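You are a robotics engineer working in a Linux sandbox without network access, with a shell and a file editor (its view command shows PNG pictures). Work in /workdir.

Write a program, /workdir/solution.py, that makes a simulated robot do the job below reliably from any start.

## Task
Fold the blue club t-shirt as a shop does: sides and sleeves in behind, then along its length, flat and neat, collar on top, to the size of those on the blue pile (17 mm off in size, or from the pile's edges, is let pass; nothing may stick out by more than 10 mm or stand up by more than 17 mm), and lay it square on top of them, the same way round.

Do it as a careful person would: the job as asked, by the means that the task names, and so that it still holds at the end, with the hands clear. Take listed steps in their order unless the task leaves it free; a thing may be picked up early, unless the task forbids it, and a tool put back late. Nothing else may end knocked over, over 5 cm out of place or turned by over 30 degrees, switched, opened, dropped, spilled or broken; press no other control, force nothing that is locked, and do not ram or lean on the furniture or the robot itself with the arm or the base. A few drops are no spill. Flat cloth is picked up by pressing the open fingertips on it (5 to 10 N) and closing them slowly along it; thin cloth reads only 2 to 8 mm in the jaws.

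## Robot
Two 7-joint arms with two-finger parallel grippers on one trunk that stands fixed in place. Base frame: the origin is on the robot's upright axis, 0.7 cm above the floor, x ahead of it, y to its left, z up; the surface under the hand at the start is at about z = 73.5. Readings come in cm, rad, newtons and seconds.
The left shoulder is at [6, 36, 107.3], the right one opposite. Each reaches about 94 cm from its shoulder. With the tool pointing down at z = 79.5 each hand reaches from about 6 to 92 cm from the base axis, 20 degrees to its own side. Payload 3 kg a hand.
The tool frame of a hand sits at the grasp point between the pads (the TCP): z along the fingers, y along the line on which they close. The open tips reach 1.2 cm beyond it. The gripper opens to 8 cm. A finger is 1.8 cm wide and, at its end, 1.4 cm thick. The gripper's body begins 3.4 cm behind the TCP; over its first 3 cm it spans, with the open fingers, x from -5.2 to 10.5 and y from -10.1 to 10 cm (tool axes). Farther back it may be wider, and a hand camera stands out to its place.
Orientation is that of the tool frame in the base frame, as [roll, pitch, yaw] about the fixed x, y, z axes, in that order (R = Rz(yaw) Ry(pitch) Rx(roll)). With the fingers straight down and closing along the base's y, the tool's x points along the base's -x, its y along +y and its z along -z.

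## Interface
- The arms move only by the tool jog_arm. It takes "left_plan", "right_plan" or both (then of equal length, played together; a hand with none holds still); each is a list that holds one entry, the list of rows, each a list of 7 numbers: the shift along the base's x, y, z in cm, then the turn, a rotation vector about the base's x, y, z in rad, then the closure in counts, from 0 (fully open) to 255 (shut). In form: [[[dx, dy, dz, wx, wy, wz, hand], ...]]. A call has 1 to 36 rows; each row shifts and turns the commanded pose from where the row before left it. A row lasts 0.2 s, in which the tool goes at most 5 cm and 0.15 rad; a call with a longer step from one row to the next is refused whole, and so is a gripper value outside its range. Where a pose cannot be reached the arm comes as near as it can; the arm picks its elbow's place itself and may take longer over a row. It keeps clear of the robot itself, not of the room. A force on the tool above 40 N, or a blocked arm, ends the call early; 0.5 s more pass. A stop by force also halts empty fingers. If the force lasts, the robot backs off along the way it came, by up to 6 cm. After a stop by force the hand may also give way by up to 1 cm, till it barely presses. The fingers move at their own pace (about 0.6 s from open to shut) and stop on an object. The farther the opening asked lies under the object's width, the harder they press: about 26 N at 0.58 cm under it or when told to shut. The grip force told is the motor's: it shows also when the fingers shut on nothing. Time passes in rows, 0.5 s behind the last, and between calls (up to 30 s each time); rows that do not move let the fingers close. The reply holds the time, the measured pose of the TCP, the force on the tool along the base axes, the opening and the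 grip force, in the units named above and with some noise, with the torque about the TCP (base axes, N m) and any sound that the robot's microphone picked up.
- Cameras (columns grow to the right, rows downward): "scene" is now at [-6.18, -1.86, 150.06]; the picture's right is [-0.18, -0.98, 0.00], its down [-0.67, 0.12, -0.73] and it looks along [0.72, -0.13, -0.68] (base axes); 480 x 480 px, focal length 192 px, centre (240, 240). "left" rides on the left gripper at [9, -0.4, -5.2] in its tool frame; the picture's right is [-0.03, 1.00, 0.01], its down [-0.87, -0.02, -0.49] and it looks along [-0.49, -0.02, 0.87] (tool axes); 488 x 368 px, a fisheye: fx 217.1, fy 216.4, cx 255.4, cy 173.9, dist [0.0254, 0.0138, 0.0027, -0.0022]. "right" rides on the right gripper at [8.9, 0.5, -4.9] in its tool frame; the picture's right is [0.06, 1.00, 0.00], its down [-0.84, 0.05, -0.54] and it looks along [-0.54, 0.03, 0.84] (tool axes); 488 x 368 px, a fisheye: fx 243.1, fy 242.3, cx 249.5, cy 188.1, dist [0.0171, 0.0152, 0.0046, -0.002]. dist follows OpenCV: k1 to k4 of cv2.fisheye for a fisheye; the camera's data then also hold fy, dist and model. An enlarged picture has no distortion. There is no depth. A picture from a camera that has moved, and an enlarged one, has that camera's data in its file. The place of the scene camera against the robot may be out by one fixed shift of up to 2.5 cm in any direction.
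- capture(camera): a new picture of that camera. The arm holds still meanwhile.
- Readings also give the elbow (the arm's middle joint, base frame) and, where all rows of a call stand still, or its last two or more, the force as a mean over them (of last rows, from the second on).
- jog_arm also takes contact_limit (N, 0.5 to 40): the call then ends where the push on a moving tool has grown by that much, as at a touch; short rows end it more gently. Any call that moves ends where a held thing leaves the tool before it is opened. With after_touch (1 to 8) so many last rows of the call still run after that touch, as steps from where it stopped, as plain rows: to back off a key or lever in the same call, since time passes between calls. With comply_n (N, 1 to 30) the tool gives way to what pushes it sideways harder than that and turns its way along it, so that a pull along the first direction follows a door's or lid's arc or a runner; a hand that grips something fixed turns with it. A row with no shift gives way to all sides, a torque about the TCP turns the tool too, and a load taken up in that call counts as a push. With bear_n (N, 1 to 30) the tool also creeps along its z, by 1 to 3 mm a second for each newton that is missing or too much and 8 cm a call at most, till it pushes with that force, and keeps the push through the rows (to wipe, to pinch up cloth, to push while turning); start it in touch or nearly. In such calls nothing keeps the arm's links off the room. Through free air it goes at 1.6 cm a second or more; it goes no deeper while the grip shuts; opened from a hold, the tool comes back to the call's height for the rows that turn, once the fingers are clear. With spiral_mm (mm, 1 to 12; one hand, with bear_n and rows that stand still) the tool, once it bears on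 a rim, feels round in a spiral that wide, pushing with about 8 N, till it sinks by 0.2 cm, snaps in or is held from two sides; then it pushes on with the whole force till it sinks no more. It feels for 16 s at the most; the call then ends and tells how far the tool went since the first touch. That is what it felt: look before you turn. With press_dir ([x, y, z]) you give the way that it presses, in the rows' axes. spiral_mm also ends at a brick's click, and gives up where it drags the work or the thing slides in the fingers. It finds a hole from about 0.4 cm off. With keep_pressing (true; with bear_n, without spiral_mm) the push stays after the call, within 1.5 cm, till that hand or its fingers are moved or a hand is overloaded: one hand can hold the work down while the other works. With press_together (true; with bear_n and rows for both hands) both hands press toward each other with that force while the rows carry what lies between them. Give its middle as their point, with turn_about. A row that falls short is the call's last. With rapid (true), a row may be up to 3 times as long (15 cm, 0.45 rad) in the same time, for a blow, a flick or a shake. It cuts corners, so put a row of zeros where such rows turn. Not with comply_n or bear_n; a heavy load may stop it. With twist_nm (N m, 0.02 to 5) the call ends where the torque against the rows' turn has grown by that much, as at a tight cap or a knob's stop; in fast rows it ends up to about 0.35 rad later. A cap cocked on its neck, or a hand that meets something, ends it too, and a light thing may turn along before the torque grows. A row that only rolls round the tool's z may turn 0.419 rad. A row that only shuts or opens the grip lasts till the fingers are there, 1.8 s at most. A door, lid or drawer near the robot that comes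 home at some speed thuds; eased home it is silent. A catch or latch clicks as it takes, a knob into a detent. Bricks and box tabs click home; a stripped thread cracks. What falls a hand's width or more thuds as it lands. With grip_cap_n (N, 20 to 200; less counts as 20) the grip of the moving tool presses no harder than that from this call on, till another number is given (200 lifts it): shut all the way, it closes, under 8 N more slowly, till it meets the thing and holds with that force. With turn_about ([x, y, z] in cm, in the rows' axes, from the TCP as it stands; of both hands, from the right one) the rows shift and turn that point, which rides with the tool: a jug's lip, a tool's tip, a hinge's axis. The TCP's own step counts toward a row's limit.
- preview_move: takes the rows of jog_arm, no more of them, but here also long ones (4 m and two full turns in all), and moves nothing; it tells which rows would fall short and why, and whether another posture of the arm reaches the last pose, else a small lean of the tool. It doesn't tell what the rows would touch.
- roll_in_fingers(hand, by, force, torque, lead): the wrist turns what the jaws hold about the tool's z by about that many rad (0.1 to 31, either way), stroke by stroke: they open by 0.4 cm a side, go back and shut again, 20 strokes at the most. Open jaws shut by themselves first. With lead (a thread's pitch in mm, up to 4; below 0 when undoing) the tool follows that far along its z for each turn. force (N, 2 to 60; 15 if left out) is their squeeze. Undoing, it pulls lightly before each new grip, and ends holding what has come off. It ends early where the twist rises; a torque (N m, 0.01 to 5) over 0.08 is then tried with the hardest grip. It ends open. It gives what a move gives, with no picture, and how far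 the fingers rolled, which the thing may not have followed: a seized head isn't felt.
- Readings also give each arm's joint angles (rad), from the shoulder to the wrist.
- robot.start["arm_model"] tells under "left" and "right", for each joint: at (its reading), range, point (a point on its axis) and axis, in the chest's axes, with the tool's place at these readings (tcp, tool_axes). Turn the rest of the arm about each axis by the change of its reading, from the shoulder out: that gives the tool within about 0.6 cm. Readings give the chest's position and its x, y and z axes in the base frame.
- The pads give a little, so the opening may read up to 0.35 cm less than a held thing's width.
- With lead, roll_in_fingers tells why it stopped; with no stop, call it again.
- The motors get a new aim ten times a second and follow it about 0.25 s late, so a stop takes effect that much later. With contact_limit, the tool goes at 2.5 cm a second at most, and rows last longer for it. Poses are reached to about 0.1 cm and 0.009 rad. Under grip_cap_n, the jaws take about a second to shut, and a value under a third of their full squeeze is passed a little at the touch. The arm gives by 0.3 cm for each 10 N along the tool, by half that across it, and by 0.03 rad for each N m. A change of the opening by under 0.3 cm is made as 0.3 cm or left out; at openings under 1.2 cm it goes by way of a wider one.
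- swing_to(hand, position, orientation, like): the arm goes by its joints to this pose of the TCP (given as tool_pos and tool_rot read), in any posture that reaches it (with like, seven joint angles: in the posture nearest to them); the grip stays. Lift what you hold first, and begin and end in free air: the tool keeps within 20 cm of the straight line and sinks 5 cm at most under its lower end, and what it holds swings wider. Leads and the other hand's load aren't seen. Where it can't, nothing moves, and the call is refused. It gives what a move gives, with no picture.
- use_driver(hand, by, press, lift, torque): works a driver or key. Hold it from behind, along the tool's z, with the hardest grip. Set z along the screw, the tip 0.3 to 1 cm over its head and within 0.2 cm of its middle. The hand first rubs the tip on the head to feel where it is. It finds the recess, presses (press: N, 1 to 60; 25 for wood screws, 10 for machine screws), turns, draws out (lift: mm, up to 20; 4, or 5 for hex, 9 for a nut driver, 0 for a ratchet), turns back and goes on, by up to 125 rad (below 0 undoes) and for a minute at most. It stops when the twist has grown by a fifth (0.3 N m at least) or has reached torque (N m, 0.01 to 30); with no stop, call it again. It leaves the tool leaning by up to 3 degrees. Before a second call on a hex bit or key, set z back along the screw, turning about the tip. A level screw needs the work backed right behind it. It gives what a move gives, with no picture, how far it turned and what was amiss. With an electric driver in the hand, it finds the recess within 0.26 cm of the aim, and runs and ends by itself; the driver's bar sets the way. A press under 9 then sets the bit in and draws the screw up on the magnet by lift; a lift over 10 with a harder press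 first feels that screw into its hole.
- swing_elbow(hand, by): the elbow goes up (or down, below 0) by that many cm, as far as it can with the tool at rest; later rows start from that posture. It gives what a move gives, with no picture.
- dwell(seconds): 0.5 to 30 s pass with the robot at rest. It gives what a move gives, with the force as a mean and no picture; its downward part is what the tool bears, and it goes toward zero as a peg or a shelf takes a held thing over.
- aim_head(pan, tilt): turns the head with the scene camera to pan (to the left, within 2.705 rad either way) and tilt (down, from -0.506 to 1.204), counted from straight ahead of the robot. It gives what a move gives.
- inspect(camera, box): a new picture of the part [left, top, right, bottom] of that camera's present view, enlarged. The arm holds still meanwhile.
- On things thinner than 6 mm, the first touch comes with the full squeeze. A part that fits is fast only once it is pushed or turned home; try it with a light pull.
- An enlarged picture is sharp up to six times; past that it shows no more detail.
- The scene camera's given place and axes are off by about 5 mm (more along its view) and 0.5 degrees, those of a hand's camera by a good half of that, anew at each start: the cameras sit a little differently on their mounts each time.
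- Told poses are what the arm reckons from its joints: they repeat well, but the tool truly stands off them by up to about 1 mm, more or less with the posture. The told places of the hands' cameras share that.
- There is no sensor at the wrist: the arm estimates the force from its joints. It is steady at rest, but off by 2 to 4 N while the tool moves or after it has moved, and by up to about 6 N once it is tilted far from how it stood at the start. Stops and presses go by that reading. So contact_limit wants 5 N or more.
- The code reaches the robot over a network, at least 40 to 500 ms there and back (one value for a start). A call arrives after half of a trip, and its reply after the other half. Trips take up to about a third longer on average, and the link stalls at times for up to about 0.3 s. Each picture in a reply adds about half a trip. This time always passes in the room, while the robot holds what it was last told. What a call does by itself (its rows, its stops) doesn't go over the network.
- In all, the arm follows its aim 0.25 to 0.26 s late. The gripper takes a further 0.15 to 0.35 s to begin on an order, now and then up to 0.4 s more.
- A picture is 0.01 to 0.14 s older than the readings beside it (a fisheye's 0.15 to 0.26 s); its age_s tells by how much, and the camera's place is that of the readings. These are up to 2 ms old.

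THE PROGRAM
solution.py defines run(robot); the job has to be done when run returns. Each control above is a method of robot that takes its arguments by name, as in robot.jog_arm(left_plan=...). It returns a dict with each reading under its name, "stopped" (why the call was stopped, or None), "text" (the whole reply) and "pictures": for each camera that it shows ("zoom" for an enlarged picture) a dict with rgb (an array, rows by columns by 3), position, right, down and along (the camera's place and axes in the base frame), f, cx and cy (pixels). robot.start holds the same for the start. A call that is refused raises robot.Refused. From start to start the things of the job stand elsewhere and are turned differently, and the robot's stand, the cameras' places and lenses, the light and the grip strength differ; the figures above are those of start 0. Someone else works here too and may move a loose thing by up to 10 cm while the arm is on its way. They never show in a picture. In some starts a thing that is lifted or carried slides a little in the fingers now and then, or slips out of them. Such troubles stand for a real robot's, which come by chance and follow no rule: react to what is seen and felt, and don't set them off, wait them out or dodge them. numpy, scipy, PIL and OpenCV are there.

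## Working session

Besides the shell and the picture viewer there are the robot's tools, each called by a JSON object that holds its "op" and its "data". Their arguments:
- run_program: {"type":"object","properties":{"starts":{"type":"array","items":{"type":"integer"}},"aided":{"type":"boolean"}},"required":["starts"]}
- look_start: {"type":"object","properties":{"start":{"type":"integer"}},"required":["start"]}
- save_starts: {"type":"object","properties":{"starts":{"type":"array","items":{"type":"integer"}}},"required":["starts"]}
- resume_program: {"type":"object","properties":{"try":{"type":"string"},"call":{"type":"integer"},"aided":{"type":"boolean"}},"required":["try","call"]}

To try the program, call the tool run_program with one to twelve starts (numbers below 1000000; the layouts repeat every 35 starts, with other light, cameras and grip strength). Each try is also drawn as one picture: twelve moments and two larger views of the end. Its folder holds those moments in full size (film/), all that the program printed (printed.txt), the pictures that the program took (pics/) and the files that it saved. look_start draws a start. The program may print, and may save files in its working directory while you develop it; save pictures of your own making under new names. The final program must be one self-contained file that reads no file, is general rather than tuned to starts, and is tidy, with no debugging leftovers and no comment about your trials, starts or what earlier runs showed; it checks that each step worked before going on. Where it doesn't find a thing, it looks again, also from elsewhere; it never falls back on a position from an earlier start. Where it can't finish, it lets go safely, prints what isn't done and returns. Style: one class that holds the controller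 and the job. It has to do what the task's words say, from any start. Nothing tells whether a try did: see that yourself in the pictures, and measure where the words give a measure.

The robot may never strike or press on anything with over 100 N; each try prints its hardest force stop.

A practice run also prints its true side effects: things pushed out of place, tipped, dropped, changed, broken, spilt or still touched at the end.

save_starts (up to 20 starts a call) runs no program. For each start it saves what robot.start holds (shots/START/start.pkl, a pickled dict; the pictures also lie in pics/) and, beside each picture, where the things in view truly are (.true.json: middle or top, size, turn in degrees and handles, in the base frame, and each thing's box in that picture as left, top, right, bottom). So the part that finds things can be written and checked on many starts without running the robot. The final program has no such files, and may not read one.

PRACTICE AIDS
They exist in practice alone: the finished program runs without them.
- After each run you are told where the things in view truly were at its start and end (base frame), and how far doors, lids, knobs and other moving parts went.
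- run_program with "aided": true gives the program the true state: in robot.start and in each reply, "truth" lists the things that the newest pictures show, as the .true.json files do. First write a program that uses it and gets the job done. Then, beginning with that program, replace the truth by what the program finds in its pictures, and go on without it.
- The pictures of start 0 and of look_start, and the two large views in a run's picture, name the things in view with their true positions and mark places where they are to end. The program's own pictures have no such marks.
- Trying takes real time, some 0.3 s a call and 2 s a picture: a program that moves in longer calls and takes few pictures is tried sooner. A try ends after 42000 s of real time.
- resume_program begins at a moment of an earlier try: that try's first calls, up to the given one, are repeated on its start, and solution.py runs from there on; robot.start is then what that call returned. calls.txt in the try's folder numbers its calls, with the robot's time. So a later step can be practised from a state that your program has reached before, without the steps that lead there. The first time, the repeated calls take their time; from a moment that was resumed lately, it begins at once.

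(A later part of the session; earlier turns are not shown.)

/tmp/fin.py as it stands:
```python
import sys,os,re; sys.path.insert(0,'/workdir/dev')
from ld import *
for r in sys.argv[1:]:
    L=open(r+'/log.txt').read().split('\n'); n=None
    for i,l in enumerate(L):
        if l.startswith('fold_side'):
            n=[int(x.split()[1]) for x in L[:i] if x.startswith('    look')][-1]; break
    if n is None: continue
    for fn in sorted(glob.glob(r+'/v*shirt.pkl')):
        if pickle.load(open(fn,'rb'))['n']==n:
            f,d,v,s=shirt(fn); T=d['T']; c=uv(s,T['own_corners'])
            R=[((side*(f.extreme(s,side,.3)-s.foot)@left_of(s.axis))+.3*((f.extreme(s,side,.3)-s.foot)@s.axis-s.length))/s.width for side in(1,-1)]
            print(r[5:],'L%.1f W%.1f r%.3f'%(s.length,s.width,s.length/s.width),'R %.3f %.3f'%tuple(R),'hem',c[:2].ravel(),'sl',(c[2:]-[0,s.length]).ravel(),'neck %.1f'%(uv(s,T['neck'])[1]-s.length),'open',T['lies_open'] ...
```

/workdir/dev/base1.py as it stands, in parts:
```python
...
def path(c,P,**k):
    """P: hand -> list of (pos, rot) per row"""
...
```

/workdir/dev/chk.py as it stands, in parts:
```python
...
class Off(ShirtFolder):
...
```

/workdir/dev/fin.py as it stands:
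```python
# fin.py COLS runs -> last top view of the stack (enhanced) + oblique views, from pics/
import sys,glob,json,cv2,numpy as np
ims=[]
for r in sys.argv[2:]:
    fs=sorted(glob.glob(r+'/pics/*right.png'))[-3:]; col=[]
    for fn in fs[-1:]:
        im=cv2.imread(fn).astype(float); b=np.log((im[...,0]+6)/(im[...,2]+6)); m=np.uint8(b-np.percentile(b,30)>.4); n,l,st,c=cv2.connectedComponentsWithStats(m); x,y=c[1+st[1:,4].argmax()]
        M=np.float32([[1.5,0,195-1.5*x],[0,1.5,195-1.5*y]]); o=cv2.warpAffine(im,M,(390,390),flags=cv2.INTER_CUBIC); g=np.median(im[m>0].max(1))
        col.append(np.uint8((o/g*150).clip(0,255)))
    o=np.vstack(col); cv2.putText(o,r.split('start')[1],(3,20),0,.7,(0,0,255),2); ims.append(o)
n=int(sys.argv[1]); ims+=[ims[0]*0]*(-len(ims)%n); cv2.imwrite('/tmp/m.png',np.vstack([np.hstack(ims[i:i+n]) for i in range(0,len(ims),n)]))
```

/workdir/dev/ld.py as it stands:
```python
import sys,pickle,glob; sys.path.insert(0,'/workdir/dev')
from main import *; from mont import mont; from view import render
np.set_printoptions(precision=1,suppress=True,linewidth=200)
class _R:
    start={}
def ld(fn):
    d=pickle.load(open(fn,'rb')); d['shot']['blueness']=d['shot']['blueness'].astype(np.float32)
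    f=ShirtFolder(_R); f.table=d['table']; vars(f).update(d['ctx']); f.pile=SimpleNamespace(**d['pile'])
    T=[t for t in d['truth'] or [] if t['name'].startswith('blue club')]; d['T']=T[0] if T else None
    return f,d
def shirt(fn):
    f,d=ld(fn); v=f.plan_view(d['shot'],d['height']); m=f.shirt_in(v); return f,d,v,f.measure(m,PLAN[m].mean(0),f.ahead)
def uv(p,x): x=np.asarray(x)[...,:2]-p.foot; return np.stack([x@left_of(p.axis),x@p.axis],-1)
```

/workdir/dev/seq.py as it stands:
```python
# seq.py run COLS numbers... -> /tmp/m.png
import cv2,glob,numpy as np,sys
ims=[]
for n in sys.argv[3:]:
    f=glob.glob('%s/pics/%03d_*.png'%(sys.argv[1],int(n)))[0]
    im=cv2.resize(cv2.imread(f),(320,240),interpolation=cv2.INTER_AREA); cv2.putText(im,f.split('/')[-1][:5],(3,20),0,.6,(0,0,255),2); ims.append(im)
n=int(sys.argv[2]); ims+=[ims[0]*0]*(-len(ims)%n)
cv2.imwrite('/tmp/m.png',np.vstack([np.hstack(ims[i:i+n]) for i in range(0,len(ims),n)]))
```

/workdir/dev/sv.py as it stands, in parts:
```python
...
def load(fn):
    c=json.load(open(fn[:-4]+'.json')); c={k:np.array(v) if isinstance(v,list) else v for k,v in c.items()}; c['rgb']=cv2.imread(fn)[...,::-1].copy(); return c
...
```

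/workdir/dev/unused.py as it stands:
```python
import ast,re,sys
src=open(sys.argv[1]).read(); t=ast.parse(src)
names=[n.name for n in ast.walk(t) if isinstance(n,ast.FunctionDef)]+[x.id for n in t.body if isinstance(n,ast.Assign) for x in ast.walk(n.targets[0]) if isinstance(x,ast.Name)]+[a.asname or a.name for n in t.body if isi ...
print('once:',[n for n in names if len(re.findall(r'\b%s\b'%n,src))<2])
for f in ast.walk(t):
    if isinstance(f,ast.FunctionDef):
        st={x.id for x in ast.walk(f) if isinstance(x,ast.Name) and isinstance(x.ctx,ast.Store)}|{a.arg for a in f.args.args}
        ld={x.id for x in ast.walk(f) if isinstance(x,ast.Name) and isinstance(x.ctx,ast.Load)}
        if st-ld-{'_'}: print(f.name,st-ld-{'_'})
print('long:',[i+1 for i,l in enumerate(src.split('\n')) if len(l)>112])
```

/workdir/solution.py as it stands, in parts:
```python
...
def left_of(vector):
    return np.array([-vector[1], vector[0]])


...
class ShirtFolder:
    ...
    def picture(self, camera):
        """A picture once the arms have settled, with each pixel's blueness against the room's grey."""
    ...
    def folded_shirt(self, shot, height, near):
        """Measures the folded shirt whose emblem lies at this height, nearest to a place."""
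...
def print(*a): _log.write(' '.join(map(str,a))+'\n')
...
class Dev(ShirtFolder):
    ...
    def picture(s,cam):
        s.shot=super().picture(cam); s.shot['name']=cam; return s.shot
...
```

{"op": "run_program", "data": {"starts": [212], "aided": true}}

```text
start 212: the program ran to its end; ended at 67 s after 35 calls; force stops 0; side effects: none; picture: runs/072_start212/film.png
truly, at the start (base frame, cm): blue club t-shirt middle [74.8, -7.4, 75.8], its own corners (two of the hem, then the upper outer ends) [[76.5, -8.2, 73.3], [73.5, -2.3, 73.3], [71.5, 1.5, 73.7], [80.9, -15.2, 73.3]], the middle of its top edge [75.5, 4.0, 73.3], 24% lying open; blue washer tub middle [50.0, 39.2, 75.2], turned -37.0 degrees; pink leader spool middle [64.7, 36.6, 75.1], turned -119.0 degrees; folded club t-shirt middle [83.6, -38.5, 76.2]; orange bearing carton middle [43.1, 41.8, 75.3], turned -74.0 degrees; red spare spool middle [58.8, 41.6, 75.1], turned -89.0 degrees; folded club t-shirt middle [82.9, -38.9, 74.2]; purple wax stick middle [56.4, 48.9, 76.0], turned -42.0 degrees; green cleaner bottle middle [74.5, 39.9, 77.8], turned -65.0 degrees; yellow grease jar middle [49.7, 49.8, 75.2], turned -79.0 degrees
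truly, at the end (base frame, cm): blue club t-shirt middle [75.1, -7.4, 75.4], its own corners (two of the hem, then the upper outer ends) [[76.5, -8.2, 73.3], [73.5, -2.3, 73.3], [71.5, 1.5, 73.7], [81.2, -15.1, 73.3]], the middle of its top edge [75.6, 3.9, 73.3], 25% lying open; green cleaner bottle middle [74.5, 39.9, 77.8], turned -65.0 degrees; pink leader spool middle [64.7, 36.6, 75.1], turned -119.0 degrees; folded club t-shirt middle [83.6, -38.5, 76.2]; folded club t-shirt middle [82.9, -38.9, 74.2]; red spare spool middle [58.8, 41.6, 75.1], turned -89.0 degrees; white swab tube middle [68.3, 53.6, 76.8], turned -78.0 degrees; amber oil dropper middle [61.8, 52.2, 77.4], turned -55.0 degrees; blue washer tub middle [50.0, 39.2, 75.2], turned -37.0 degrees; purple wax stick middle [56.4, 48.9, 76.0], turned -42.0 degrees
```

```bash
cd /workdir && grep "clamped\|>" runs/072_start212/log.txt | cut -c1-260
```

```text
clamped None [ 90.3 -11.4   5.6   1.8   0.7   0.2] [3.0, 1.0, 1.0]
unclamped stopped in row 33 (right hand): the force on the tool changed by as much as was asked; the commanded pose now lies on the row's line, as far along as the tool got [ 89.9 -11.6   3.1   1.8   0.6   0.2] [1.5, 1.2, 3.7]
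```

```bash
cd /workdir && cp dev/main.py dev/main_073.py && cp dev/main.py solution.py && python3 dev/unused.py solution.py; sed -n 14,52p solution.py; md5sum solution.py
```

```text
once: ['__init__']
long: []
from scipy.spatial.transform import Rotation

HANDS = ("left", "right")
SIDE = {"left": 1, "right": -1}
OTHER = {"left": "right", "right": "left"}
SHOULDER = {hand: np.array([6.0, 36.0 * SIDE[hand], 107.3]) for hand in HANDS}
FINGERS_DOWN = Rotation.from_matrix(np.diag([-1.0, 1.0, -1.0]))
FINGER_TIP = 1.2                    # beyond the TCP
BODY_CORNERS = [[x, y, -3.4] for x in (-3, 3) for y in (-10, 10)]    # of the gripper, in the tool's axes
WRIST_BACK, WRIST_OFFSET = 20.7, 8.8
WRIST_NEAREST, WRIST_FARTHEST = 24.5, 70.8
WRIST_RANGE = 2.7                   # of the yaw, either way
EASY_REACH = 77.0                   # how far ahead both hands still work upright
FULL_REACH = 85.5                   # how far from its shoulder a leaning hand works on the table
MOST_LEAN = 0.8                     # at which the forearm still clears the table
ROUGH_TABLE_Z = 73.5
MOST_ROWS = 36                      # in one call

SCALE = 5                           # pixels per cm in the plan views
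PLAN_CORNER = np.array([10.0, -80.0])
PLAN = PLAN_CORNER + np.dstack(np.meshgrid(np.arange(105 * SCALE), np.arange(160 * SCALE))) / SCALE

# The rough cut of the shirt as u, v: hem, armpit, cuff, sleeve's tip, shoulder, collar, neck.
HALF_CUT = np.array([[15.5, 0], [15.5, 25], [19, 24.5], [24, 33], [15, 39.5], [5, 43.5], [0, 42.4]])
CUT = np.vstack([HALF_CUT, HALF_CUT[::-1] * [-1, 1]])
CORNERS = {"hem": CUT[[0, -1]], "sleeves": CUT[[3, -4]]}

HEM_SPAN = 27.5                     # between the hands that hold the hem's corners
FLAT = 0.7                          # the height of the spread shirt
TOLERANCE = 1.7                     # in size, and from the pile's edges
NARROWER = np.array([0.2, 2.4])     # than the pile, at the sleeves and at the hem
FOLD_LOSS = {"right": [2.3, 0.7], "left": [2.0, 0.7]}    # width that bend and pinch take up there
CUFF_CLEARANCE = {"right": 1.15, "left": 1.55}           # the left sleeve lies on the right one
TWIST = 0.04                        # of the folded shirt against the hand that lays it down
GIVE = 0.9                          # how far pinched cloth gives before the folded shirt follows
STROKES = [(0, 14), (0, 17), (0, 10)]
SIDE_STROKES = [(2.5, 17), (-2.5, 17), (2.5, 12), (-2.5, 12)]
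PATS = [(0, 17), (0, 12), (0, 7), (0, 2), (3, 2), (3, 8), (3, 15), (-3, 15), (-3, 8), (-3, 2)]

7f46dd01f028fc45eabb9966716eb029  solution.py
```

{"op": "run_program", "data": {"starts": [214,215,216,217,218,219,220,221,222,223,224,225]}}

```text
start 214: the program ran to its end; ended at 591 s after 289 calls; force stops 0; side effects: none; picture: runs/073_start214/film.png
truly, at the start (base frame, cm): blue club t-shirt middle [53.7, 3.8, 77.6], its own corners (two of the hem, then the upper outer ends) [[55.5, 3.3, 75.2], [51.5, 8.6, 75.2], [48.8, 11.9, 75.6], [61.1, -2.7, 75.1]], the middle of its top edge [52.2, 15.2, 75.2], 24% lying open; folded club t-shirt middle [59.4, -28.2, 78.0]; folded club t-shirt middle [59.5, -29.0, 76.0]; pink leader spool middle [50.8, 48.3, 76.9], turned -78.0 degrees; green cleaner bottle middle [61.2, 53.1, 79.6], turned -105.0 degrees; white swab tube middle [53.3, 55.8, 78.6], turned -132.0 degrees; red spare spool middle [33.3, 44.7, 76.9], turned -30.0 degrees; purple wax stick middle [42.4, 56.9, 77.8], turned -128.0 degrees; amber oil dropper middle [50.2, 61.6, 79.3], turned -117.0 degrees
truly, at the end (base frame, cm): blue club t-shirt middle [57.9, -29.2, 79.2], its own corners (two of the hem, then the upper outer ends) [[62.1, -21.6, 78.7], [64.7, -23.4, 79.4], [54.9, -24.2, 79.1], [58.7, -26.5, 79.8]], the middle of its top edge [65.3, -21.3, 79.4], 27% lying open; green cleaner bottle middle [61.2, 53.1, 79.6], turned -105.0 degrees; white swab tube middle [53.3, 55.8, 78.6], turned -132.0 degrees; folded club t-shirt middle [59.2, -28.3, 77.4]; pink leader spool middle [50.8, 48.3, 76.9], turned -78.0 degrees; folded club t-shirt middle [59.4, -29.1, 75.8]; amber oil dropper middle [50.2, 61.6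, 79.3], turned -117.0 degrees; purple wax stick middle [42.4, 56.9, 77.8], turned -128.0 degrees; red spare spool middle [33.3, 44.7, 76.9], turned -30.0 degrees; yellow grease jar middle [36.5, 60.1, 77.0], turned -85.0 degrees; orange bearing carton middle [28.6, 59.3, 77.1], turned -84.0 degrees; blue washer tub middle [26.1, 48.3, 77.0], turned -48.0 degrees
The shirt lies folded on the pile.

start 215: the program ran to its end; ended at 1133 s after 583 calls; force stops 0; side effects: none; picture: runs/073_start215/film.png
truly, at the start (base frame, cm): blue club t-shirt middle [68.2, 0.5, 77.0], its own corners (two of the hem, then the upper outer ends) [[69.6, -0.8, 74.5], [68.8, 5.8, 74.5], [68.2, 10.0, 74.9], [71.3, -8.9, 74.5]], the middle of its top edge [72.8, 11.1, 74.5], 24% lying open; folded club t-shirt middle [68.6, -34.6, 77.4]; folded club t-shirt middle [67.9, -34.9, 75.4]; blue washer tub middle [58.9, 45.2, 76.4], turned -71.0 degrees; red spare spool middle [64.5, 48.3, 76.3], turned -97.0 degrees; pink leader spool middle [73.0, 45.7, 76.3], turned -104.0 degrees
truly, at the end (base frame, cm): blue club t-shirt middle [67.5, -34.3, 78.7], its own corners (two of the hem, then the upper outer ends) [[76.9, -37.5, 78.6], [74.9, -41.9, 78.4], [71.9, -30.4, 78.6], [68.0, -40.6, 78.9]], the middle of its top edge [78.1, -39.7, 78.6], 27% lying open; blue washer tub middle [58.9, 45.2, 76.4], turned -71.0 degrees; red spare spool middle [64.5, 48.3, 76.3], turned -97.0 degrees; folded club t-shirt middle [68.3, -34.5, 76.8]; orange bearing carton middle [61.7, 56.4, 76.5], turned -113.0 degrees; folded club t-shirt middle [67.8, -34.9, 75.2]; pink leader spool middle [73.0, 45.7, 76.3], turned -104.0 degrees; purple wax stick middle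 [71.0, 57.0, 77.2], turned -111.0 degrees; yellow grease jar middle [65.9, 61.0, 76.4], turned -73.0 degrees; green cleaner bottle middle [82.6, 54.1, 79.0], turned -127.0 degrees; amber oil dropper middle [78.5, 60.2, 78.6], turned -134.0 degrees; white swab tube middle [89.2, 55.4, 78.0], turned -80.0 degrees
Trying again: the folded sides do not match the pile.
Trying again: the folded sides do not match the pile.
Trying again: the folded sides do not match the pile.
Spreading goes on after a setback: the pinch caught no cloth.
Spreading goes on after a setback: the cloth slipped out of the fingers.
The shirt lies folded on the pile.

start 216: the program ran to its end; ended at 685 s after 323 calls; force stops 0; side effects: none; picture: runs/073_start216/film.png
truly, at the start (base frame, cm): blue club t-shirt middle [62.7, 4.8, 77.5], its own corners (two of the hem, then the upper outer ends) [[64.4, 3.9, 75.1], [61.6, 10.0, 75.1], [59.7, 13.7, 75.5], [68.6, -3.1, 75.1]], the middle of its top edge [63.7, 16.2, 75.1], 24% lying open; folded club t-shirt middle [65.0, -30.8, 78.0]; folded club t-shirt middle [64.2, -31.1, 75.9]; green cleaner bottle middle [72.8, 44.9, 79.6], turned -89.0 degrees; red spare spool middle [53.2, 49.0, 76.9], turned -84.0 degrees; pink leader spool middle [67.7, 49.4, 76.9], turned -141.0 degrees; blue washer tub middle [42.6, 49.3, 77.0], turned -135.0 degrees; amber oil dropper middle [65.2, 56.8, 79.2], turned -97.0 degrees
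truly, at the end (base frame, cm): blue club t-shirt middle [63.9, -29.3, 79.0], its own corners (two of the hem, then the upper outer ends) [[75.5, -29.2, 78.4], [70.6, -34.4, 78.6], [68.9, -25.9, 79.3], [63.6, -32.5, 79.3]], the middle of its top edge [74.2, -36.2, 78.3], 29% lying open; red spare spool middle [53.2, 49.0, 76.9], turned -84.0 degrees; folded club t-shirt middle [64.9, -30.7, 77.2]; amber oil dropper middle [65.2, 56.8, 79.2], turned -97.0 degrees; purple wax stick middle [60.3, 58.0, 77.8], turned -120.0 degrees; pink leader spool middle [67.7, 49.4, 76.9], turned -141.0 degrees; green cleaner bottle middle [72.8, 44.9, 79.6], turned -89.0 degrees; white swab tube middle [71.0, 56.7, 78.6], turned -107.0 degrees; folded club t-shirt middle [64.2, -31.0, 75.7]; yellow grease jar middle [53.9, 61.9, 77.0], turned -95.0 degrees; orange bearing carton middle [47.6, 58.0, 77.1], turned -104.0 degrees; blue washer tub middle [42.6, 49.3, 77.0], turned -135.0 degrees
The shirt lies folded on the pile.

start 217: the program ran to its end; ended at 511 s after 274 calls; force stops 0; side effects: none; picture: runs/073_start217/film.png
truly, at the start (base frame, cm): blue club t-shirt middle [59.1, -12.7, 76.4], its own corners (two of the hem, then the upper outer ends) [[60.8, -13.5, 74.0], [57.8, -7.5, 74.0], [55.9, -3.8, 74.4], [65.2, -20.5, 73.9]], the middle of its top edge [59.8, -1.2, 74.0], 24% lying open; folded club t-shirt middle [49.3, -43.8, 76.8]; green cleaner bottle middle [77.6, 36.2, 78.4], turned -78.0 degrees; folded club t-shirt middle [48.8, -44.4, 74.8]; pink leader spool middle [65.9, 41.3, 75.7], turned -61.0 degrees; amber oil dropper middle [74.8, 42.4, 78.1], turned -105.0 degrees; red spare spool middle [59.0, 43.4,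 75.7], turned -57.0 degrees; blue washer tub middle [50.0, 40.5, 75.8], turned -68.0 degrees; white swab tube middle [85.5, 43.8, 77.4], turned -82.0 degrees; purple wax stick middle [69.1, 48.8, 76.6], turned -118.0 degrees
truly, at the end (base frame, cm): blue club t-shirt middle [47.1, -44.4, 78.1], its own corners (two of the hem, then the upper outer ends) [[58.1, -40.8, 78.1], [56.9, -45.5, 78.1], [47.8, -38.4, 77.9], [49.2, -48.0, 78.6]], the middle of its top edge [58.9, -44.4, 78.1], 26% lying open; red spare spool middle [59.0, 43.4, 75.7], turned -57.0 degrees; pink leader spool middle [65.9, 41.3, 75.7], turned -61.0 degrees; blue washer tub middle [50.0, 40.5, 75.8], turned -68.0 degrees; folded club t-shirt middle [49.0, -43.8, 76.3]; purple wax stick middle [69.1, 48.8, 76.6], turned -118.0 degrees; amber oil dropper middle [74.8, 42.4, 78.1], turned -105.0 degrees; green cleaner bottle middle [77.6, 36.2, 78.4], turned -78.0 degrees; folded club t-shirt middle [48.8, -44.4, 74.6]; orange bearing carton middle [57.6, 53.6, 75.9], turned -106.0 degrees; yellow grease jar middle [65.0, 52.6, 75.8], turned -83.0 degrees; white swab tube middle [85.5, 43.8, 77.4], turned -82.0 degrees
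The shirt lies folded on the pile.

start 218: the program ran to its end; ended at 528 s after 305 calls; force stops 0; side effects: none; picture: runs/073_start218/film.png
truly, at the start (base frame, cm): blue club t-shirt middle [67.6, 1.5, 77.2], its own corners (two of the hem, then the upper outer ends) [[69.2, 0.4, 74.7], [67.3, 6.8, 74.8], [66.0, 10.8, 75.2], [72.3, -7.2, 74.7]], the middle of its top edge [70.3, 12.7, 74.8], 24% lying open; blue washer tub middle [51.7, 39.2, 76.6], turned -142.0 degrees; folded club t-shirt middle [66.7, -35.8, 77.6]; folded club t-shirt middle [66.5, -36.5, 75.6]; red spare spool middle [58.4, 44.2, 76.5], turned -134.0 degrees; orange bearing carton middle [50.5, 48.9, 76.7], turned -54.0 degrees; pink leader spool middle [72.9, 41.0, 76.5], turned -106.0 degrees; yellow grease jar middle [58.4, 50.7, 76.6], turned -78.0 degrees; purple wax stick middle [66.0, 52.2, 77.4], turned -149.0 degrees; green cleaner bottle middle [82.7, 40.4, 79.2], turned -44.0 degrees
truly, at the end (base frame, cm): blue club t-shirt middle [65.0, -37.0, 79.0], its own corners (two of the hem, then the upper outer ends) [[69.7, -29.0, 78.2], [72.6, -35.9, 78.5], [64.7, -33.0, 78.9], [70.5, -37.5, 79.8]], the middle of its top edge [75.7, -31.6, 79.7], 29% lying open; red spare spool middle [58.4, 44.2, 76.5], turned -134.0 degrees; blue washer tub middle [51.7, 39.2, 76.6], turned -142.0 degrees; folded club t-shirt middle [66.5, -35.8, 77.1]; yellow grease jar middle [58.4, 50.7, 76.6], turned -78.0 degrees; orange bearing carton middle [50.5, 48.9, 76.7], turned -54.0 degrees; purple wax stick middle [66.0, 52.2, 77.4], turned -149.0 degrees; folded club t-shirt middle [66.4, -36.6, 75.4]; pink leader spool middle [72.9, 41.0, 76.5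], turned -106.0 degrees; amber oil dropper middle [73.2, 55.8, 78.8], turned -122.0 degrees; green cleaner bottle middle [82.7, 40.4, 79.2], turned -44.0 degrees; white swab tube middle [79.8, 55.6, 78.2], turned -131.0 degrees
The shirt lies folded on the pile.

start 219: the program ran to its end; ended at 494 s after 270 calls; force stops 0; side effects: none; picture: runs/073_start219/film.png
truly, at the start (base frame, cm): blue club t-shirt middle [53.8, 5.7, 76.2], its own corners (two of the hem, then the upper outer ends) [[55.4, 4.7, 73.7], [53.2, 11.0, 73.8], [51.8, 15.0, 74.2], [58.7, -2.8, 73.7]], the middle of its top edge [56.0, 17.0, 73.8], 24% lying open; folded club t-shirt middle [53.5, -30.0, 76.6]; folded club t-shirt middle [53.2, -30.8, 74.6]; pink leader spool middle [63.7, 42.5, 75.5], turned -82.0 degrees; red spare spool middle [51.4, 44.7, 75.5], turned -68.0 degrees; green cleaner bottle middle [75.0, 43.2, 78.2], turned -153.0 degrees; blue washer tub middle [50.2, 51.1, 75.6], turned -117.0 degrees; amber oil dropper middle [68.9, 51.8, 77.8], turned -70.0 degrees
truly, at the end (base frame, cm): blue club t-shirt middle [52.3, -30.1, 77.9], its own corners (two of the hem, then the upper outer ends) [[61.3, -23.5, 77.9], [61.4, -27.6, 78.5], [51.9, -24.7, 77.7], [55.2, -30.4, 77.9]], the middle of its top edge [63.3, -27.5, 78.4], 27% lying open; folded club t-shirt middle [53.4, -30.0, 76.2]; pink leader spool middle [63.7, 42.5, 75.5], turned -82.0 degrees; purple wax stick middle [58.9, 55.7, 76.4], turned -99.0 degrees; amber oil dropper middle [68.9, 51.8, 77.8], turned -70.0 degrees; red spare spool middle [51.4, 44.7, 75.5], turned -68.0 degrees; blue washer tub middle [50.2, 51.1, 75.6], turned -117.0 degrees; folded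 club t-shirt middle [53.1, -30.8, 74.5]; green cleaner bottle middle [75.0, 43.2, 78.2], turned -153.0 degrees; yellow grease jar middle [53.6, 59.7, 75.6], turned -109.0 degrees; white swab tube middle [73.4, 58.0, 77.2], turned -124.0 degrees; orange bearing carton middle [46.8, 57.0, 75.7], turned -103.0 degrees
The shirt lies folded on the pile.

start 220: the program ran to its end; ended at 605 s after 278 calls; force stops 0; side effects: none; picture: runs/073_start220/film.png
truly, at the start (base frame, cm): blue club t-shirt middle [64.6, -7.0, 76.8], its own corners (two of the hem, then the upper outer ends) [[66.5, -6.6, 74.3], [60.6, -3.5, 74.3], [56.8, -1.6, 74.7], [74.1, -9.8, 74.3]], the middle of its top edge [58.5, 2.8, 74.4], 24% lying open; green cleaner bottle middle [62.2, 38.6, 78.8], turned -67.0 degrees; pink leader spool middle [49.2, 35.0, 76.1], turned -59.0 degrees; blue washer tub middle [42.0, 30.0, 76.2], turned -51.0 degrees; red spare spool middle [41.5, 36.8, 76.1], turned -55.0 degrees; folded club t-shirt middle [68.4, -42.3, 77.2]; purple wax stick middle [47.4, 44.6, 77.0], turned -89.0 degrees; folded club t-shirt middle [67.9, -42.9, 75.2]; amber oil dropper middle [58.8, 48.9, 78.4], turned -94.0 degrees; white swab tube middle [67.1, 49.8, 77.8], turned -119.0 degrees; yellow grease jar middle [41.7, 47.4, 76.2], turned -101.0 degrees; orange bearing carton middle [34.0, 45.0, 76.3], turned -39.0 degrees
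truly, at the end (base frame, cm): blue club t-shirt middle [67.4, -42.0, 78.3], its own corners (two of the hem, then the upper outer ends) [[77.3, -39.4, 78.1], [78.4, -43.9, 78.6], [68.4, -37.7, 78.2], [70.6, -43.6, 78.3]], the middle of its top edge [78.9, -42.6, 79.0], 29% lying open; green cleaner bottle middle [62.2, 38.6, 78.8], turned -67.0 degrees; folded club t-shirt middle [68.2, -42.1, 76.5]; pink leader spool middle [49.2, 35.0, 76.1], turned -59.0 degrees; folded club t-shirt middle [67.8, -42.9, 75.0]; amber oil dropper middle [58.8, 48.9, 78.4], turned -94.0 degrees; purple wax stick middle [47.4, 44.6, 77.0], turned -89.0 degrees; white swab tube middle [67.1, 49.8, 77.8], turned -119.0 degrees; blue washer tub middle [42.0, 30.0, 76.2], turned -51.0 degrees; red spare spool middle [41.5, 36.8, 76.1], turned -55.0 degrees; yellow grease jar middle [41.7, 47.4, 76.2], turned -101.0 degrees; orange bearing carton middle [34.0, 45.0, 76.3], turned -39.0 degrees
The shirt lies folded on the pile.

start 221: the program ran to its end; ended at 551 s after 267 calls; force stops 0; side effects: none; picture: runs/073_start221/film.png
truly, at the start (base frame, cm): blue club t-shirt middle [54.6, -17.0, 77.8], its own corners (two of the hem, then the upper outer ends) [[56.4, -17.3, 75.3], [52.0, -12.3, 75.3], [49.1, -9.3, 75.7], [62.5, -22.8, 75.3]], the middle of its top edge [52.2, -5.8, 75.3], 24% lying open; green cleaner bottle middle [65.7, 36.8, 79.8], turned -137.0 degrees; pink leader spool middle [55.5, 36.3, 77.1], turned -104.0 degrees; white swab tube middle [61.5, 41.7, 78.8], turned -70.0 degrees; folded club t-shirt middle [56.0, -48.4, 78.2]; folded club t-shirt middle [55.3, -48.8, 76.2]; red spare spool middle [44.3, 33.1, 77.1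], turned -95.0 degrees; purple wax stick middle [47.2, 41.2, 78.0], turned -56.0 degrees; amber oil dropper middle [53.8, 46.4, 79.4], turned -40.0 degrees; blue washer tub middle [36.1, 27.9, 77.2], turned -44.0 degrees; yellow grease jar middle [40.9, 39.7, 77.2], turned -101.0 degrees
truly, at the end (base frame, cm): blue club t-shirt middle [54.1, -47.9, 79.3], its own corners (two of the hem, then the upper outer ends) [[64.0, -47.8, 78.8], [62.2, -53.2, 78.6], [57.0, -43.6, 79.1], [53.8, -53.8, 79.5]], the middle of its top edge [66.2, -51.0, 79.2], 28% lying open; green cleaner bottle middle [65.7, 36.8, 79.8], turned -137.0 degrees; folded club t-shirt middle [55.8, -48.4, 77.5]; pink leader spool middle [55.5, 36.3, 77.1], turned -104.0 degrees; white swab tube middle [61.5, 41.7, 78.8], turned -70.0 degrees; folded club t-shirt middle [55.3, -48.8, 76.0]; purple wax stick middle [47.2, 41.2, 78.0], turned -56.0 degrees; red spare spool middle [44.3, 33.1, 77.1], turned -95.0 degrees; amber oil dropper middle [53.8, 46.4, 79.4], turned -40.0 degrees; yellow grease jar middle [40.9, 39.7, 77.2], turned -101.0 degrees; blue washer tub middle [36.1, 27.9, 77.2], turned -44.0 degrees; orange bearing carton middle [32.1, 42.2, 77.3], turned -101.0 degrees
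The shirt lies folded on the pile.

start 222: the program ran to its end; ended at 540 s after 288 calls; force stops 0; side effects: none; picture: runs/073_start222/film.png
truly, at the start (base frame, cm): blue club t-shirt middle [55.8, -2.8, 76.2], its own corners (two of the hem, then the upper outer ends) [[57.6, -3.4, 73.8], [54.0, 2.2, 73.8], [51.6, 5.7, 74.2], [62.7, -9.9, 73.8]], the middle of its top edge [55.3, 8.7, 73.8], 24% lying open; folded club t-shirt middle [46.1, -32.5, 76.7]; folded club t-shirt middle [45.6, -33.2, 74.6]; green cleaner bottle middle [58.1, 49.7, 78.3], turned -65.0 degrees; pink leader spool middle [47.9, 47.5, 75.6], turned -122.0 degrees; white swab tube middle [56.6, 56.0, 77.3], turned -78.0 degrees; amber oil dropper middle [50.8, 57.6, 77.9], turned -31.0 degrees; red spare spool middle [38.6, 50.5, 75.6], turned -109.0 degrees
truly, at the end (base frame, cm): blue club t-shirt middle [43.9, -32.8, 77.8], its own corners (two of the hem, then the upper outer ends) [[54.4, -29.6, 77.9], [53.2, -34.6, 77.7], [46.6, -29.5, 77.5], [47.3, -35.1, 78.7]], the middle of its top edge [55.1, -30.1, 78.2], 28% lying open; green cleaner bottle middle [58.1, 49.7, 78.3], turned -65.0 degrees; white swab tube middle [56.6, 56.0, 77.3], turned -78.0 degrees; pink leader spool middle [47.9, 47.5, 75.6], turned -122.0 degrees; folded club t-shirt middle [45.6, -32.6, 76.0]; amber oil dropper middle [50.8, 57.6, 77.9], turned -31.0 degrees; folded club t-shirt middle [45.5, -33.2, 74.5]; red spare spool middle [38.6, 50.5, 75.6], turned -109.0 degrees; purple wax stick middle [41.1, 56.9, 76.5], turned -43.0 degrees; yellow grease jar middle [33.1, 58.7, 75.7], turned -141.0 degrees; orange bearing carton middle [29.2, 52.2, 75.8],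 turned -107.0 degrees; blue washer tub middle [27.2, 44.8, 75.7], turned -88.0 degrees
The shirt lies folded on the pile.

start 223: the program ran to its end; ended at 690 s after 306 calls; force stops 0; side effects: none; picture: runs/073_start223/film.png
truly, at the start (base frame, cm): blue club t-shirt middle [59.8, 6.5, 77.0], its own corners (two of the hem, then the upper outer ends) [[61.0, 5.0, 74.6], [60.8, 11.7, 74.6], [60.7, 15.9, 75.0], [62.0, -3.2, 74.6]], the middle of its top edge [65.3, 16.5, 74.6], 24% lying open; red spare spool middle [53.0, 46.7, 76.4], turned -94.0 degrees; folded club t-shirt middle [59.2, -43.0, 77.5]; green cleaner bottle middle [71.6, 43.2, 79.1], turned -140.0 degrees; yellow grease jar middle [53.1, 54.8, 76.5], turned -138.0 degrees; folded club t-shirt middle [58.5, -43.4, 75.4]; pink leader spool middle [64.5, 51.1, 76.4], turned -101.0 degrees; blue washer tub middle [43.7, 56.3, 76.5], turned -112.0 degrees; purple wax stick middle [59.7, 59.6, 77.3], turned -83.0 degrees; orange bearing carton middle [45.3, 63.1, 76.6], turned -144.0 degrees
truly, at the end (base frame, cm): blue club t-shirt middle [57.1, -42.4, 78.5], its own corners (two of the hem, then the upper outer ends) [[67.0, -42.8, 78.0], [66.5, -48.6, 78.3], [59.1, -37.9, 78.4], [59.1, -47.9, 78.9]], the middle of its top edge [68.6, -46.0, 77.8], 28% lying open; folded club t-shirt middle [58.8, -42.9, 76.7]; green cleaner bottle middle [71.6, 43.2, 79.1], turned -140.0 degrees; folded club t-shirt middle [58.4, -43.4, 75.2]; red spare spool middle [53.0, 46.7, 76.4], turned -94.0 degrees; pink leader spool middle [64.5, 51.1, 76.4], turned -101.0 degrees; yellow grease jar middle [53.1, 54.8, 76.5], turned -138.0 degrees; purple wax stick middle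 [59.7, 59.6, 77.3], turned -83.0 degrees; blue washer tub middle [43.7, 56.3, 76.5], turned -112.0 degrees; white swab tube middle [72.0, 59.2, 78.1], turned -96.0 degrees; amber oil dropper middle [67.0, 61.5, 78.7], turned -86.0 degrees; orange bearing carton middle [45.3, 63.1, 76.6], turned -144.0 degrees
The shirt lies folded on the pile.

start 224: the program ran to its end; ended at 617 s after 283 calls; force stops 0; side effects: none; picture: runs/073_start224/film.png
truly, at the start (base frame, cm): blue club t-shirt middle [61.8, 6.1, 76.0], its own corners (two of the hem, then the upper outer ends) [[63.3, 4.8, 73.5], [62.0, 11.4, 73.5], [61.1, 15.5, 73.9], [65.6, -3.1, 73.5]], the middle of its top edge [65.6, 16.9, 73.5], 24% lying open; folded club t-shirt middle [62.3, -27.9, 76.4]; folded club t-shirt middle [61.5, -28.1, 74.4]; green cleaner bottle middle [63.5, 54.2, 78.0], turned -67.0 degrees; pink leader spool middle [49.4, 53.9, 75.3], turned -37.0 degrees; red spare spool middle [41.9, 52.2, 75.3], turned -34.0 degrees; amber oil dropper middle [50.9, 60.8, 77.6], turned -48.0 degrees; white swab tube middle [62.9, 63.3, 77.0], turned -116.0 degrees; purple wax stick middle [44.6, 62.4, 76.2], turned -39.0 degrees; blue washer tub middle [35.6, 56.7, 75.4], turned -58.0 degrees; yellow grease jar middle [39.2, 64.7, 75.4], turned -64.0 degrees
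truly, at the end (base frame, cm): blue club t-shirt middle [61.0, -26.1, 77.5], its own corners (two of the hem, then the upper outer ends) [[70.3, -29.4, 77.4], [67.7, -34.5, 77.2], [63.3, -23.6, 77.1], [61.3, -31.0, 77.8]], the middle of its top edge [70.2, -34.2, 77.0], 29% lying open; green cleaner bottle middle [63.5, 54.2, 78.0], turned -67.0 degrees; folded club t-shirt middle [62.1, -27.7, 75.7]; pink leader spool middle [49.4, 53.9, 75.3], turned -37.0 degrees; amber oil dropper middle [50.9, 60.8, 77.6], turned -48.0 degrees; white swab tube middle [62.9, 63.3, 77.0], turned -116.0 degrees; folded club t-shirt middle [61.4, -28.0, 74.2]; red spare spool middle [41.9, 52.2, 75.3], turned -34.0 degrees; purple wax stick middle [44.6, 62.4, 76.2], turned -39.0 degrees; blue washer tub middle [35.6, 56.7, 75.4], turned -58.0 degrees; yellow grease jar middle [39.2, 64.7, 75.4], turned -64.0 degrees; orange bearing carton middle [29.4, 62.9, 75.5], turned -68.0 degrees
The shirt lies folded on the pile.

start 225: the program ran to its end; ended at 1289 s after 607 calls; force stops 0; side effects: none; picture: runs/073_start225/film.png
truly, at the start (base frame, cm): blue club t-shirt middle [57.1, -1.7, 77.1], its own corners (two of the hem, then the upper outer ends) [[58.8, -2.7, 74.6], [56.4, 3.5, 74.6], [54.8, 7.5, 75.0], [62.4, -10.1, 74.6]], the middle of its top edge [59.0, 9.6, 74.6], 24% lying open; folded club t-shirt middle [69.3, -31.4, 77.5]; folded club t-shirt middle [68.5, -31.7, 75.5]; pink leader spool middle [54.3, 46.6, 76.4], turned -91.0 degrees; green cleaner bottle middle [68.9, 49.1, 79.1], turned -149.0 degrees; white swab tube middle [63.7, 56.0, 78.1], turned -60.0 degrees; red spare spool middle [47.4, 52.8, 76.4], turned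 -111.0 degrees; blue washer tub middle [37.7, 45.9, 76.5], turned -68.0 degrees
truly, at the end (base frame, cm): blue club t-shirt middle [67.6, -30.8, 78.6], its own corners (two of the hem, then the upper outer ends) [[76.6, -33.8, 78.0], [73.8, -39.3, 78.2], [71.1, -26.1, 78.6], [68.5, -35.5, 78.9]], the middle of its top edge [77.2, -38.6, 78.2], 28% lying open; pink leader spool middle [54.3, 46.6, 76.4], turned -91.0 degrees; green cleaner bottle middle [68.9, 49.1, 79.1], turned -149.0 degrees; white swab tube middle [63.7, 56.0, 78.1], turned -60.0 degrees; folded club t-shirt middle [69.2, -31.4, 76.7]; purple wax stick middle [53.3, 59.2, 77.3], turned -140.0 degrees; red spare spool middle [47.4, 52.8, 76.4], turned -111.0 degrees; folded club t-shirt middle [68.5, -31.6, 75.2]; amber oil dropper middle [57.9, 63.4, 78.7], turned -143.0 degrees; yellow grease jar middle [45.1, 61.2, 76.5], turned -84.0 degrees; blue washer tub middle [37.7, 45.9, 76.5], turned -68.0 degrees; orange bearing carton middle [36.7, 61.5, 76.6], turned -36.0 degrees
Trying again: the shirt does not lie flat and square on the pile.
The shirt lies folded on the pile.
```

```bash
cd /workdir; R=runs/073_start; python3 dev/chk.py ${R}214:75.05 ${R}215:74.4 ${R}216:75.0 ${R}217:73.85 ${R}218:74.6 ${R}219:73.6 ${R}220:74.2 ${R}221:75.2 ${R}222:73.7 ${R}223:74.5 ${R}224:73.4 ${R}225:74.5 | tee dev/res073.txt; python3 dev/fin.py 4 runs/073_start*
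```

```text
214 pile 18.2x21.8 L-0.4-0.4 R-0.1-1.1 F+0.2+0.6 C+0.2-0.2 size[-1.   0.4] bulge 0.7 thick 2.2 turn -1
215 pile 18.2x21.9 L-0.1-1.2 R-0.7+0.1 F-0.1-0.6 C-0.0+0.6 size[-1.  -0.1] bulge 0.4 thick 2.3 turn -3
216 pile 18.1x21.7 L+0.3+0.6 R+0.1-0.2 F+0.6+0.8 C+0.9-0.1 size[0.4 1.1] bulge 0.7 thick 1.9 turn 2
217 pile 18.0x21.6 L-0.8-1.4 R+0.6-0.3 F+0.7+0.3 C-0.6-0.5 size[-1.  -0.1] bulge 0.8 thick 2.1 turn -2
218 pile 18.1x21.6 L-0.4-1.0 R+0.8+0.5 F+0.9+0.4 C+0.9+0.4 size[-0.1  1.2] bulge 0.6 thick 2.2 turn -2
219 pile 18.1x21.8 L-0.2-0.2 R+0.6-0.4 F-0.1-0.3 C+0.7+0.1 size[-0.1  0.1] bulge 0.6 thick 1.9 turn 1
220 pile 18.0x21.7 L+0.6+0.7 R+0.9+0.3 F-0.7-0.5 C+0.6+0.2 size[ 1.3 -0.2] bulge 1.1 thick 1.9 turn 1
221 pile 18.2x21.9 L+0.0-0.7 R+0.0+0.1 F+1.3+0.9 C+0.3+0.3 size[-0.2  1.4] bulge 0.8 thick 1.8 turn -2
222 pile 18.1x21.7 L+0.3+0.6 R+0.5+0.3 F+1.0+0.5 C-0.5-0.6 size[0.8 0.1] bulge 0.9 thick 1.7 turn -2
223 pile 18.0x21.7 L-0.2-0.1 R+0.9-0.0 F+0.6+0.8 C-0.1-0.5 size[0.2 0.4] bulge 0.6 thick 1.8 turn 1
224 pile 18.0x21.8 L+0.4+0.2 R+0.0-0.3 F+0.6+0.8 C-0.2+0.0 size[0.2 0.6] bulge 0.4 thick 1.9 turn -3
225 pile 18.0x21.8 L-0.6-1.2 R+0.2+0.1 F+0.7+0.3 C-0.3+0.1 size[-0.7  0.4] bulge 0.4 thick 2.3 turn -5
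```

View /tmp/m.png

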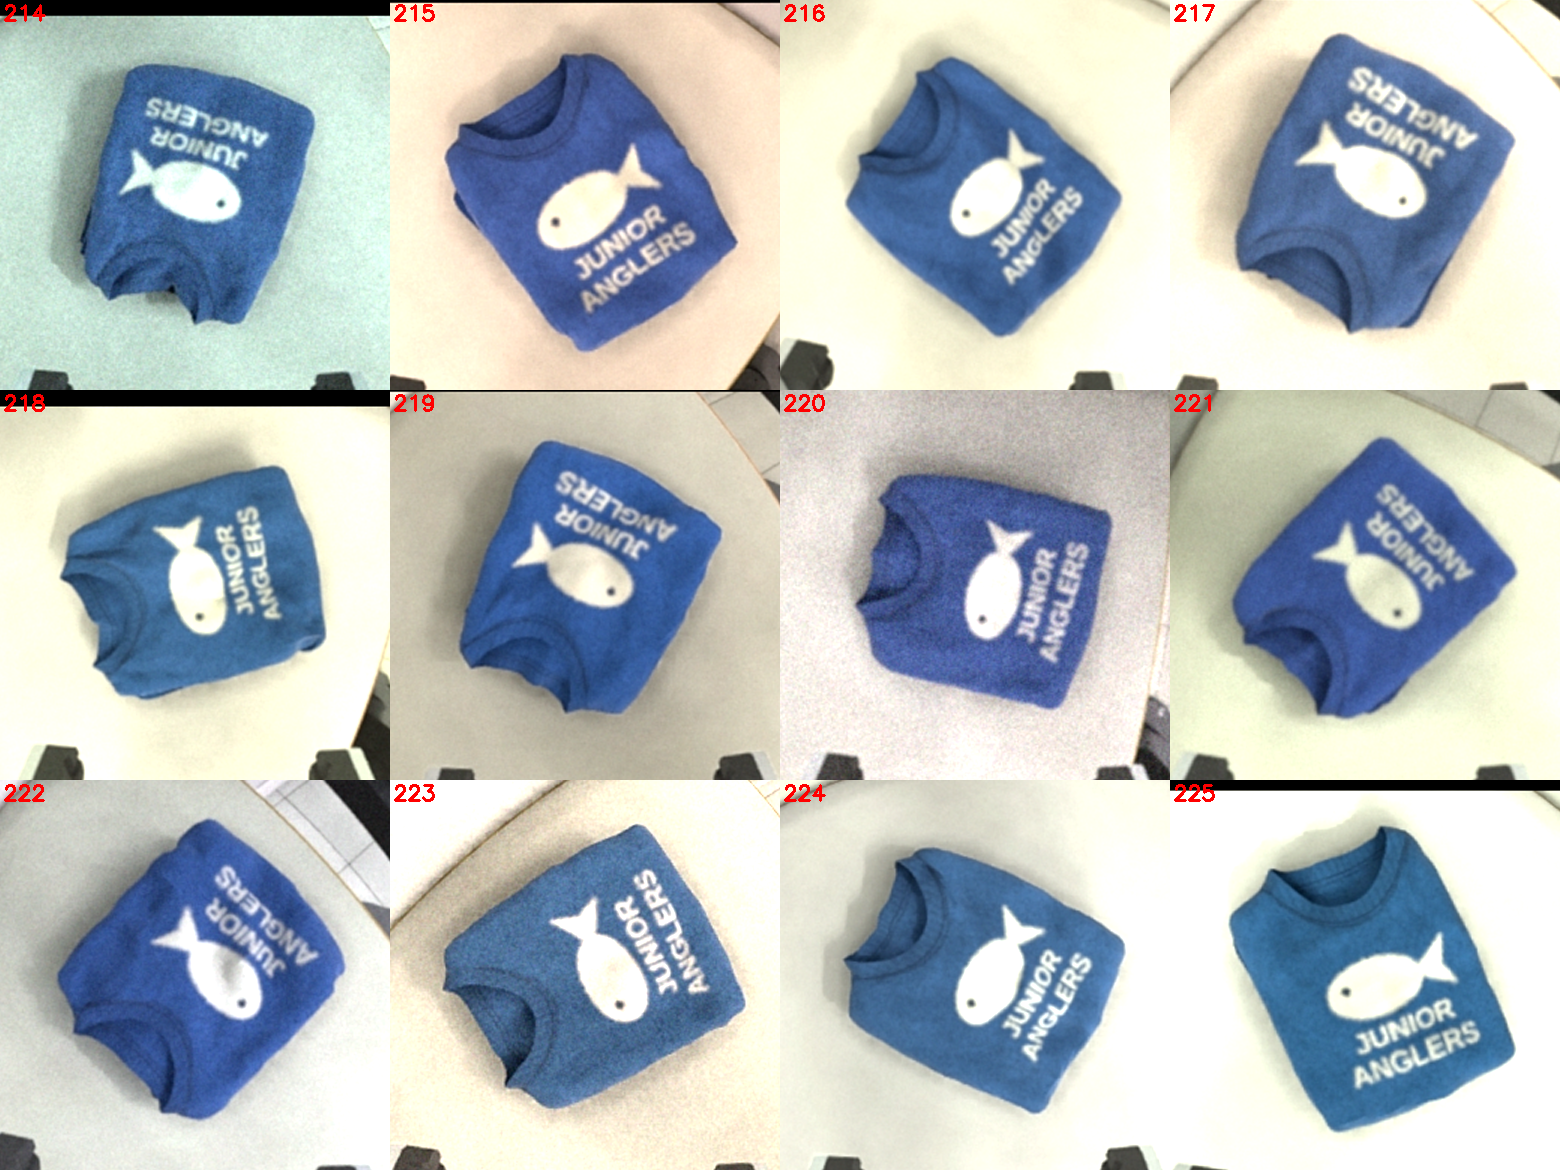

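```bash
cd /workdir; cat > /tmp/c.py <<'E'
import sys; sys.path.insert(0,'dev')
from chk import *
T={214:(75.05,[[62.1,-21.6],[64.7,-23.4],[54.9,-24.2],[58.7,-26.5],[65.3,-21.3]]),
215:(74.4,[[76.9,-37.5],[74.9,-41.9],[71.9,-30.4],[68,-40.6],[78.1,-39.7]]),
216:(75,[[75.5,-29.2],[70.6,-34.4],[68.9,-25.9],[63.6,-32.5],[74.2,-36.2]]),
217:(73.85,[[58.1,-40.8],[56.9,-45.5],[47.8,-38.4],[49.2,-48],[58.9,-44.4]]),
218:(74.6,[[69.7,-29],[72.6,-35.9],[64.7,-33],[70.5,-37.5],[75.7,-31.6]]),
219:(73.6,[[61.3,-23.5],[61.4,-27.6],[51.9,-24.7],[55.2,-30.4],[63.3,-27.5]]),
220:(74.2,[[77.3,-39.4],[78.4,-43.9],[68.4,-37.7],[70.6,-43.6],[78.9,-42.6]]),
221:(75.2,[[64,-47.8],[62.2,-53.2],[57,-43.6],[53.8,-53.8],[66.2,-51]]),
222:(73.7,[[54.4,-29.6],[53.2,-34.6],[46.6,-29.5],[47.3,-35.1],[55.1,-30.1]]),
223:(74.5,[[67,-42.8],[66.5,-48.6],[59.1,-37.9],[59.1,-47.9],[68.6,-46]]),
224:(73.4,[[70.3,-29.4],[67.7,-34.5],[63.3,-23.6],[61.3,-31],[70.2,-34.2]]),
225:(74.5,[[76.6,-33.8],[73.8,-39.3],[71.1,-26.1],[68.5,-35.5],[77.2,-38.6]])}
def f(n):
    t,P=T[n]; o=Off(t); fs=sorted(glob.glob('runs/073_start%d/pics/*right.png'%n))
    pos=np.array([json.load(open(x[:-4]+'.json'))['position'] for x in fs]); i=next(i for i in range(len(fs)) if np.abs(pos[i:i+3]-pos[-3:]).max()<4.5)
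    o.q=[fs[i+2]]; p=o.folded_shirt(o.picture('x'),3.5,pos[-1][:2]); d=np.array(P)-p.foot; uv=np.c_[d@left_of(p.axis),d@p.axis]
    return '%d hem %s %s sleeves %s %s neck %s'%(n,*uv)
with Pool(3) as P: print(*P.map(f,T),sep='\n')
E
python3 /tmp/c.py; cmp solution.py runs/073_start214/solution.py && echo same; python3 - <<'E'
import glob,os
fs=sorted(glob.glob('/workdir/runs/073_start215/pics/*.png')); ns=[int(os.path.basename(f)[:3]) for f in fs]
ns=[n for n in ns if n>190][:25]; os.system('cd /workdir; python3 dev/seq.py runs/073_start215 5 '+' '.join(map(str,ns)))
import cv2; im=cv2.imread('/tmp/m.png'); cv2.imwrite('/tmp/m.png',cv2.resize(im,None,fx=.75,fy=.75,interpolation=cv2.INTER_AREA))
E
```

```text
214 hem [ 2.5 17.5] [-0.6 17.9] sleeves [ 6.1 10.7] [ 1.7 11.5] neck [ 0.3 19.8]
215 hem [ 0.1 19.7] [-4.8 19.5] sleeves [ 4.8 12.4] [-6.2 12.6] neck [-1.5 21.7]
216 hem [ 6.5 19. ] [-0.5 17.5] sleeves [ 5.9 11.6] [-2.5 10.5] neck [-0.2 21.5]
217 hem [ 2.6 20.1] [-2.  18.5] sleeves [ 5.7 10. ] [-3.9 10.7] neck [-1.1 20.6]
218 hem [ 5.1 16.9] [-2.4 16.3] sleeves [ 3.8 10.6] [-2.9 13.7] neck [-0. 21.]
219 hem [ 3.5 20.7] [-0.4 19.4] sleeves [ 5.6 11.5] [-0.9 12.6] neck [-1.  21.2]
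220 hem [ 2.3 19.8] [-2.3 20.7] sleeves [ 4.4 11. ] [-1.6 12.9] neck [-1.  21.3]
221 hem [ 2.5 18.8] [-3.2 18.2] sleeves [ 5. 11.] [-5.7 10.2] neck [-0.1 21.6]
222 hem [ 2.1 19.8] [-2.7 17.9] sleeves [ 3.2 12.1] [-2.4 12. ] neck [ 1.5 20.4]
223 hem [ 2.8 18.6] [-2.9 19.8] sleeves [5.2 9.7] [-4.4 12.5] neck [ 0.1 21.1]
224 hem [ 3.3 18.3] [-2.4 19.2] sleeves [3.9 9.2] [-3.3 11.9] neck [-0.7 21. ]
225 hem [ 1.7 18.8] [-4.4 19.3] sleeves [ 5.4 10.1] [-4.  12.8] neck [-2.  21.8]
same
```

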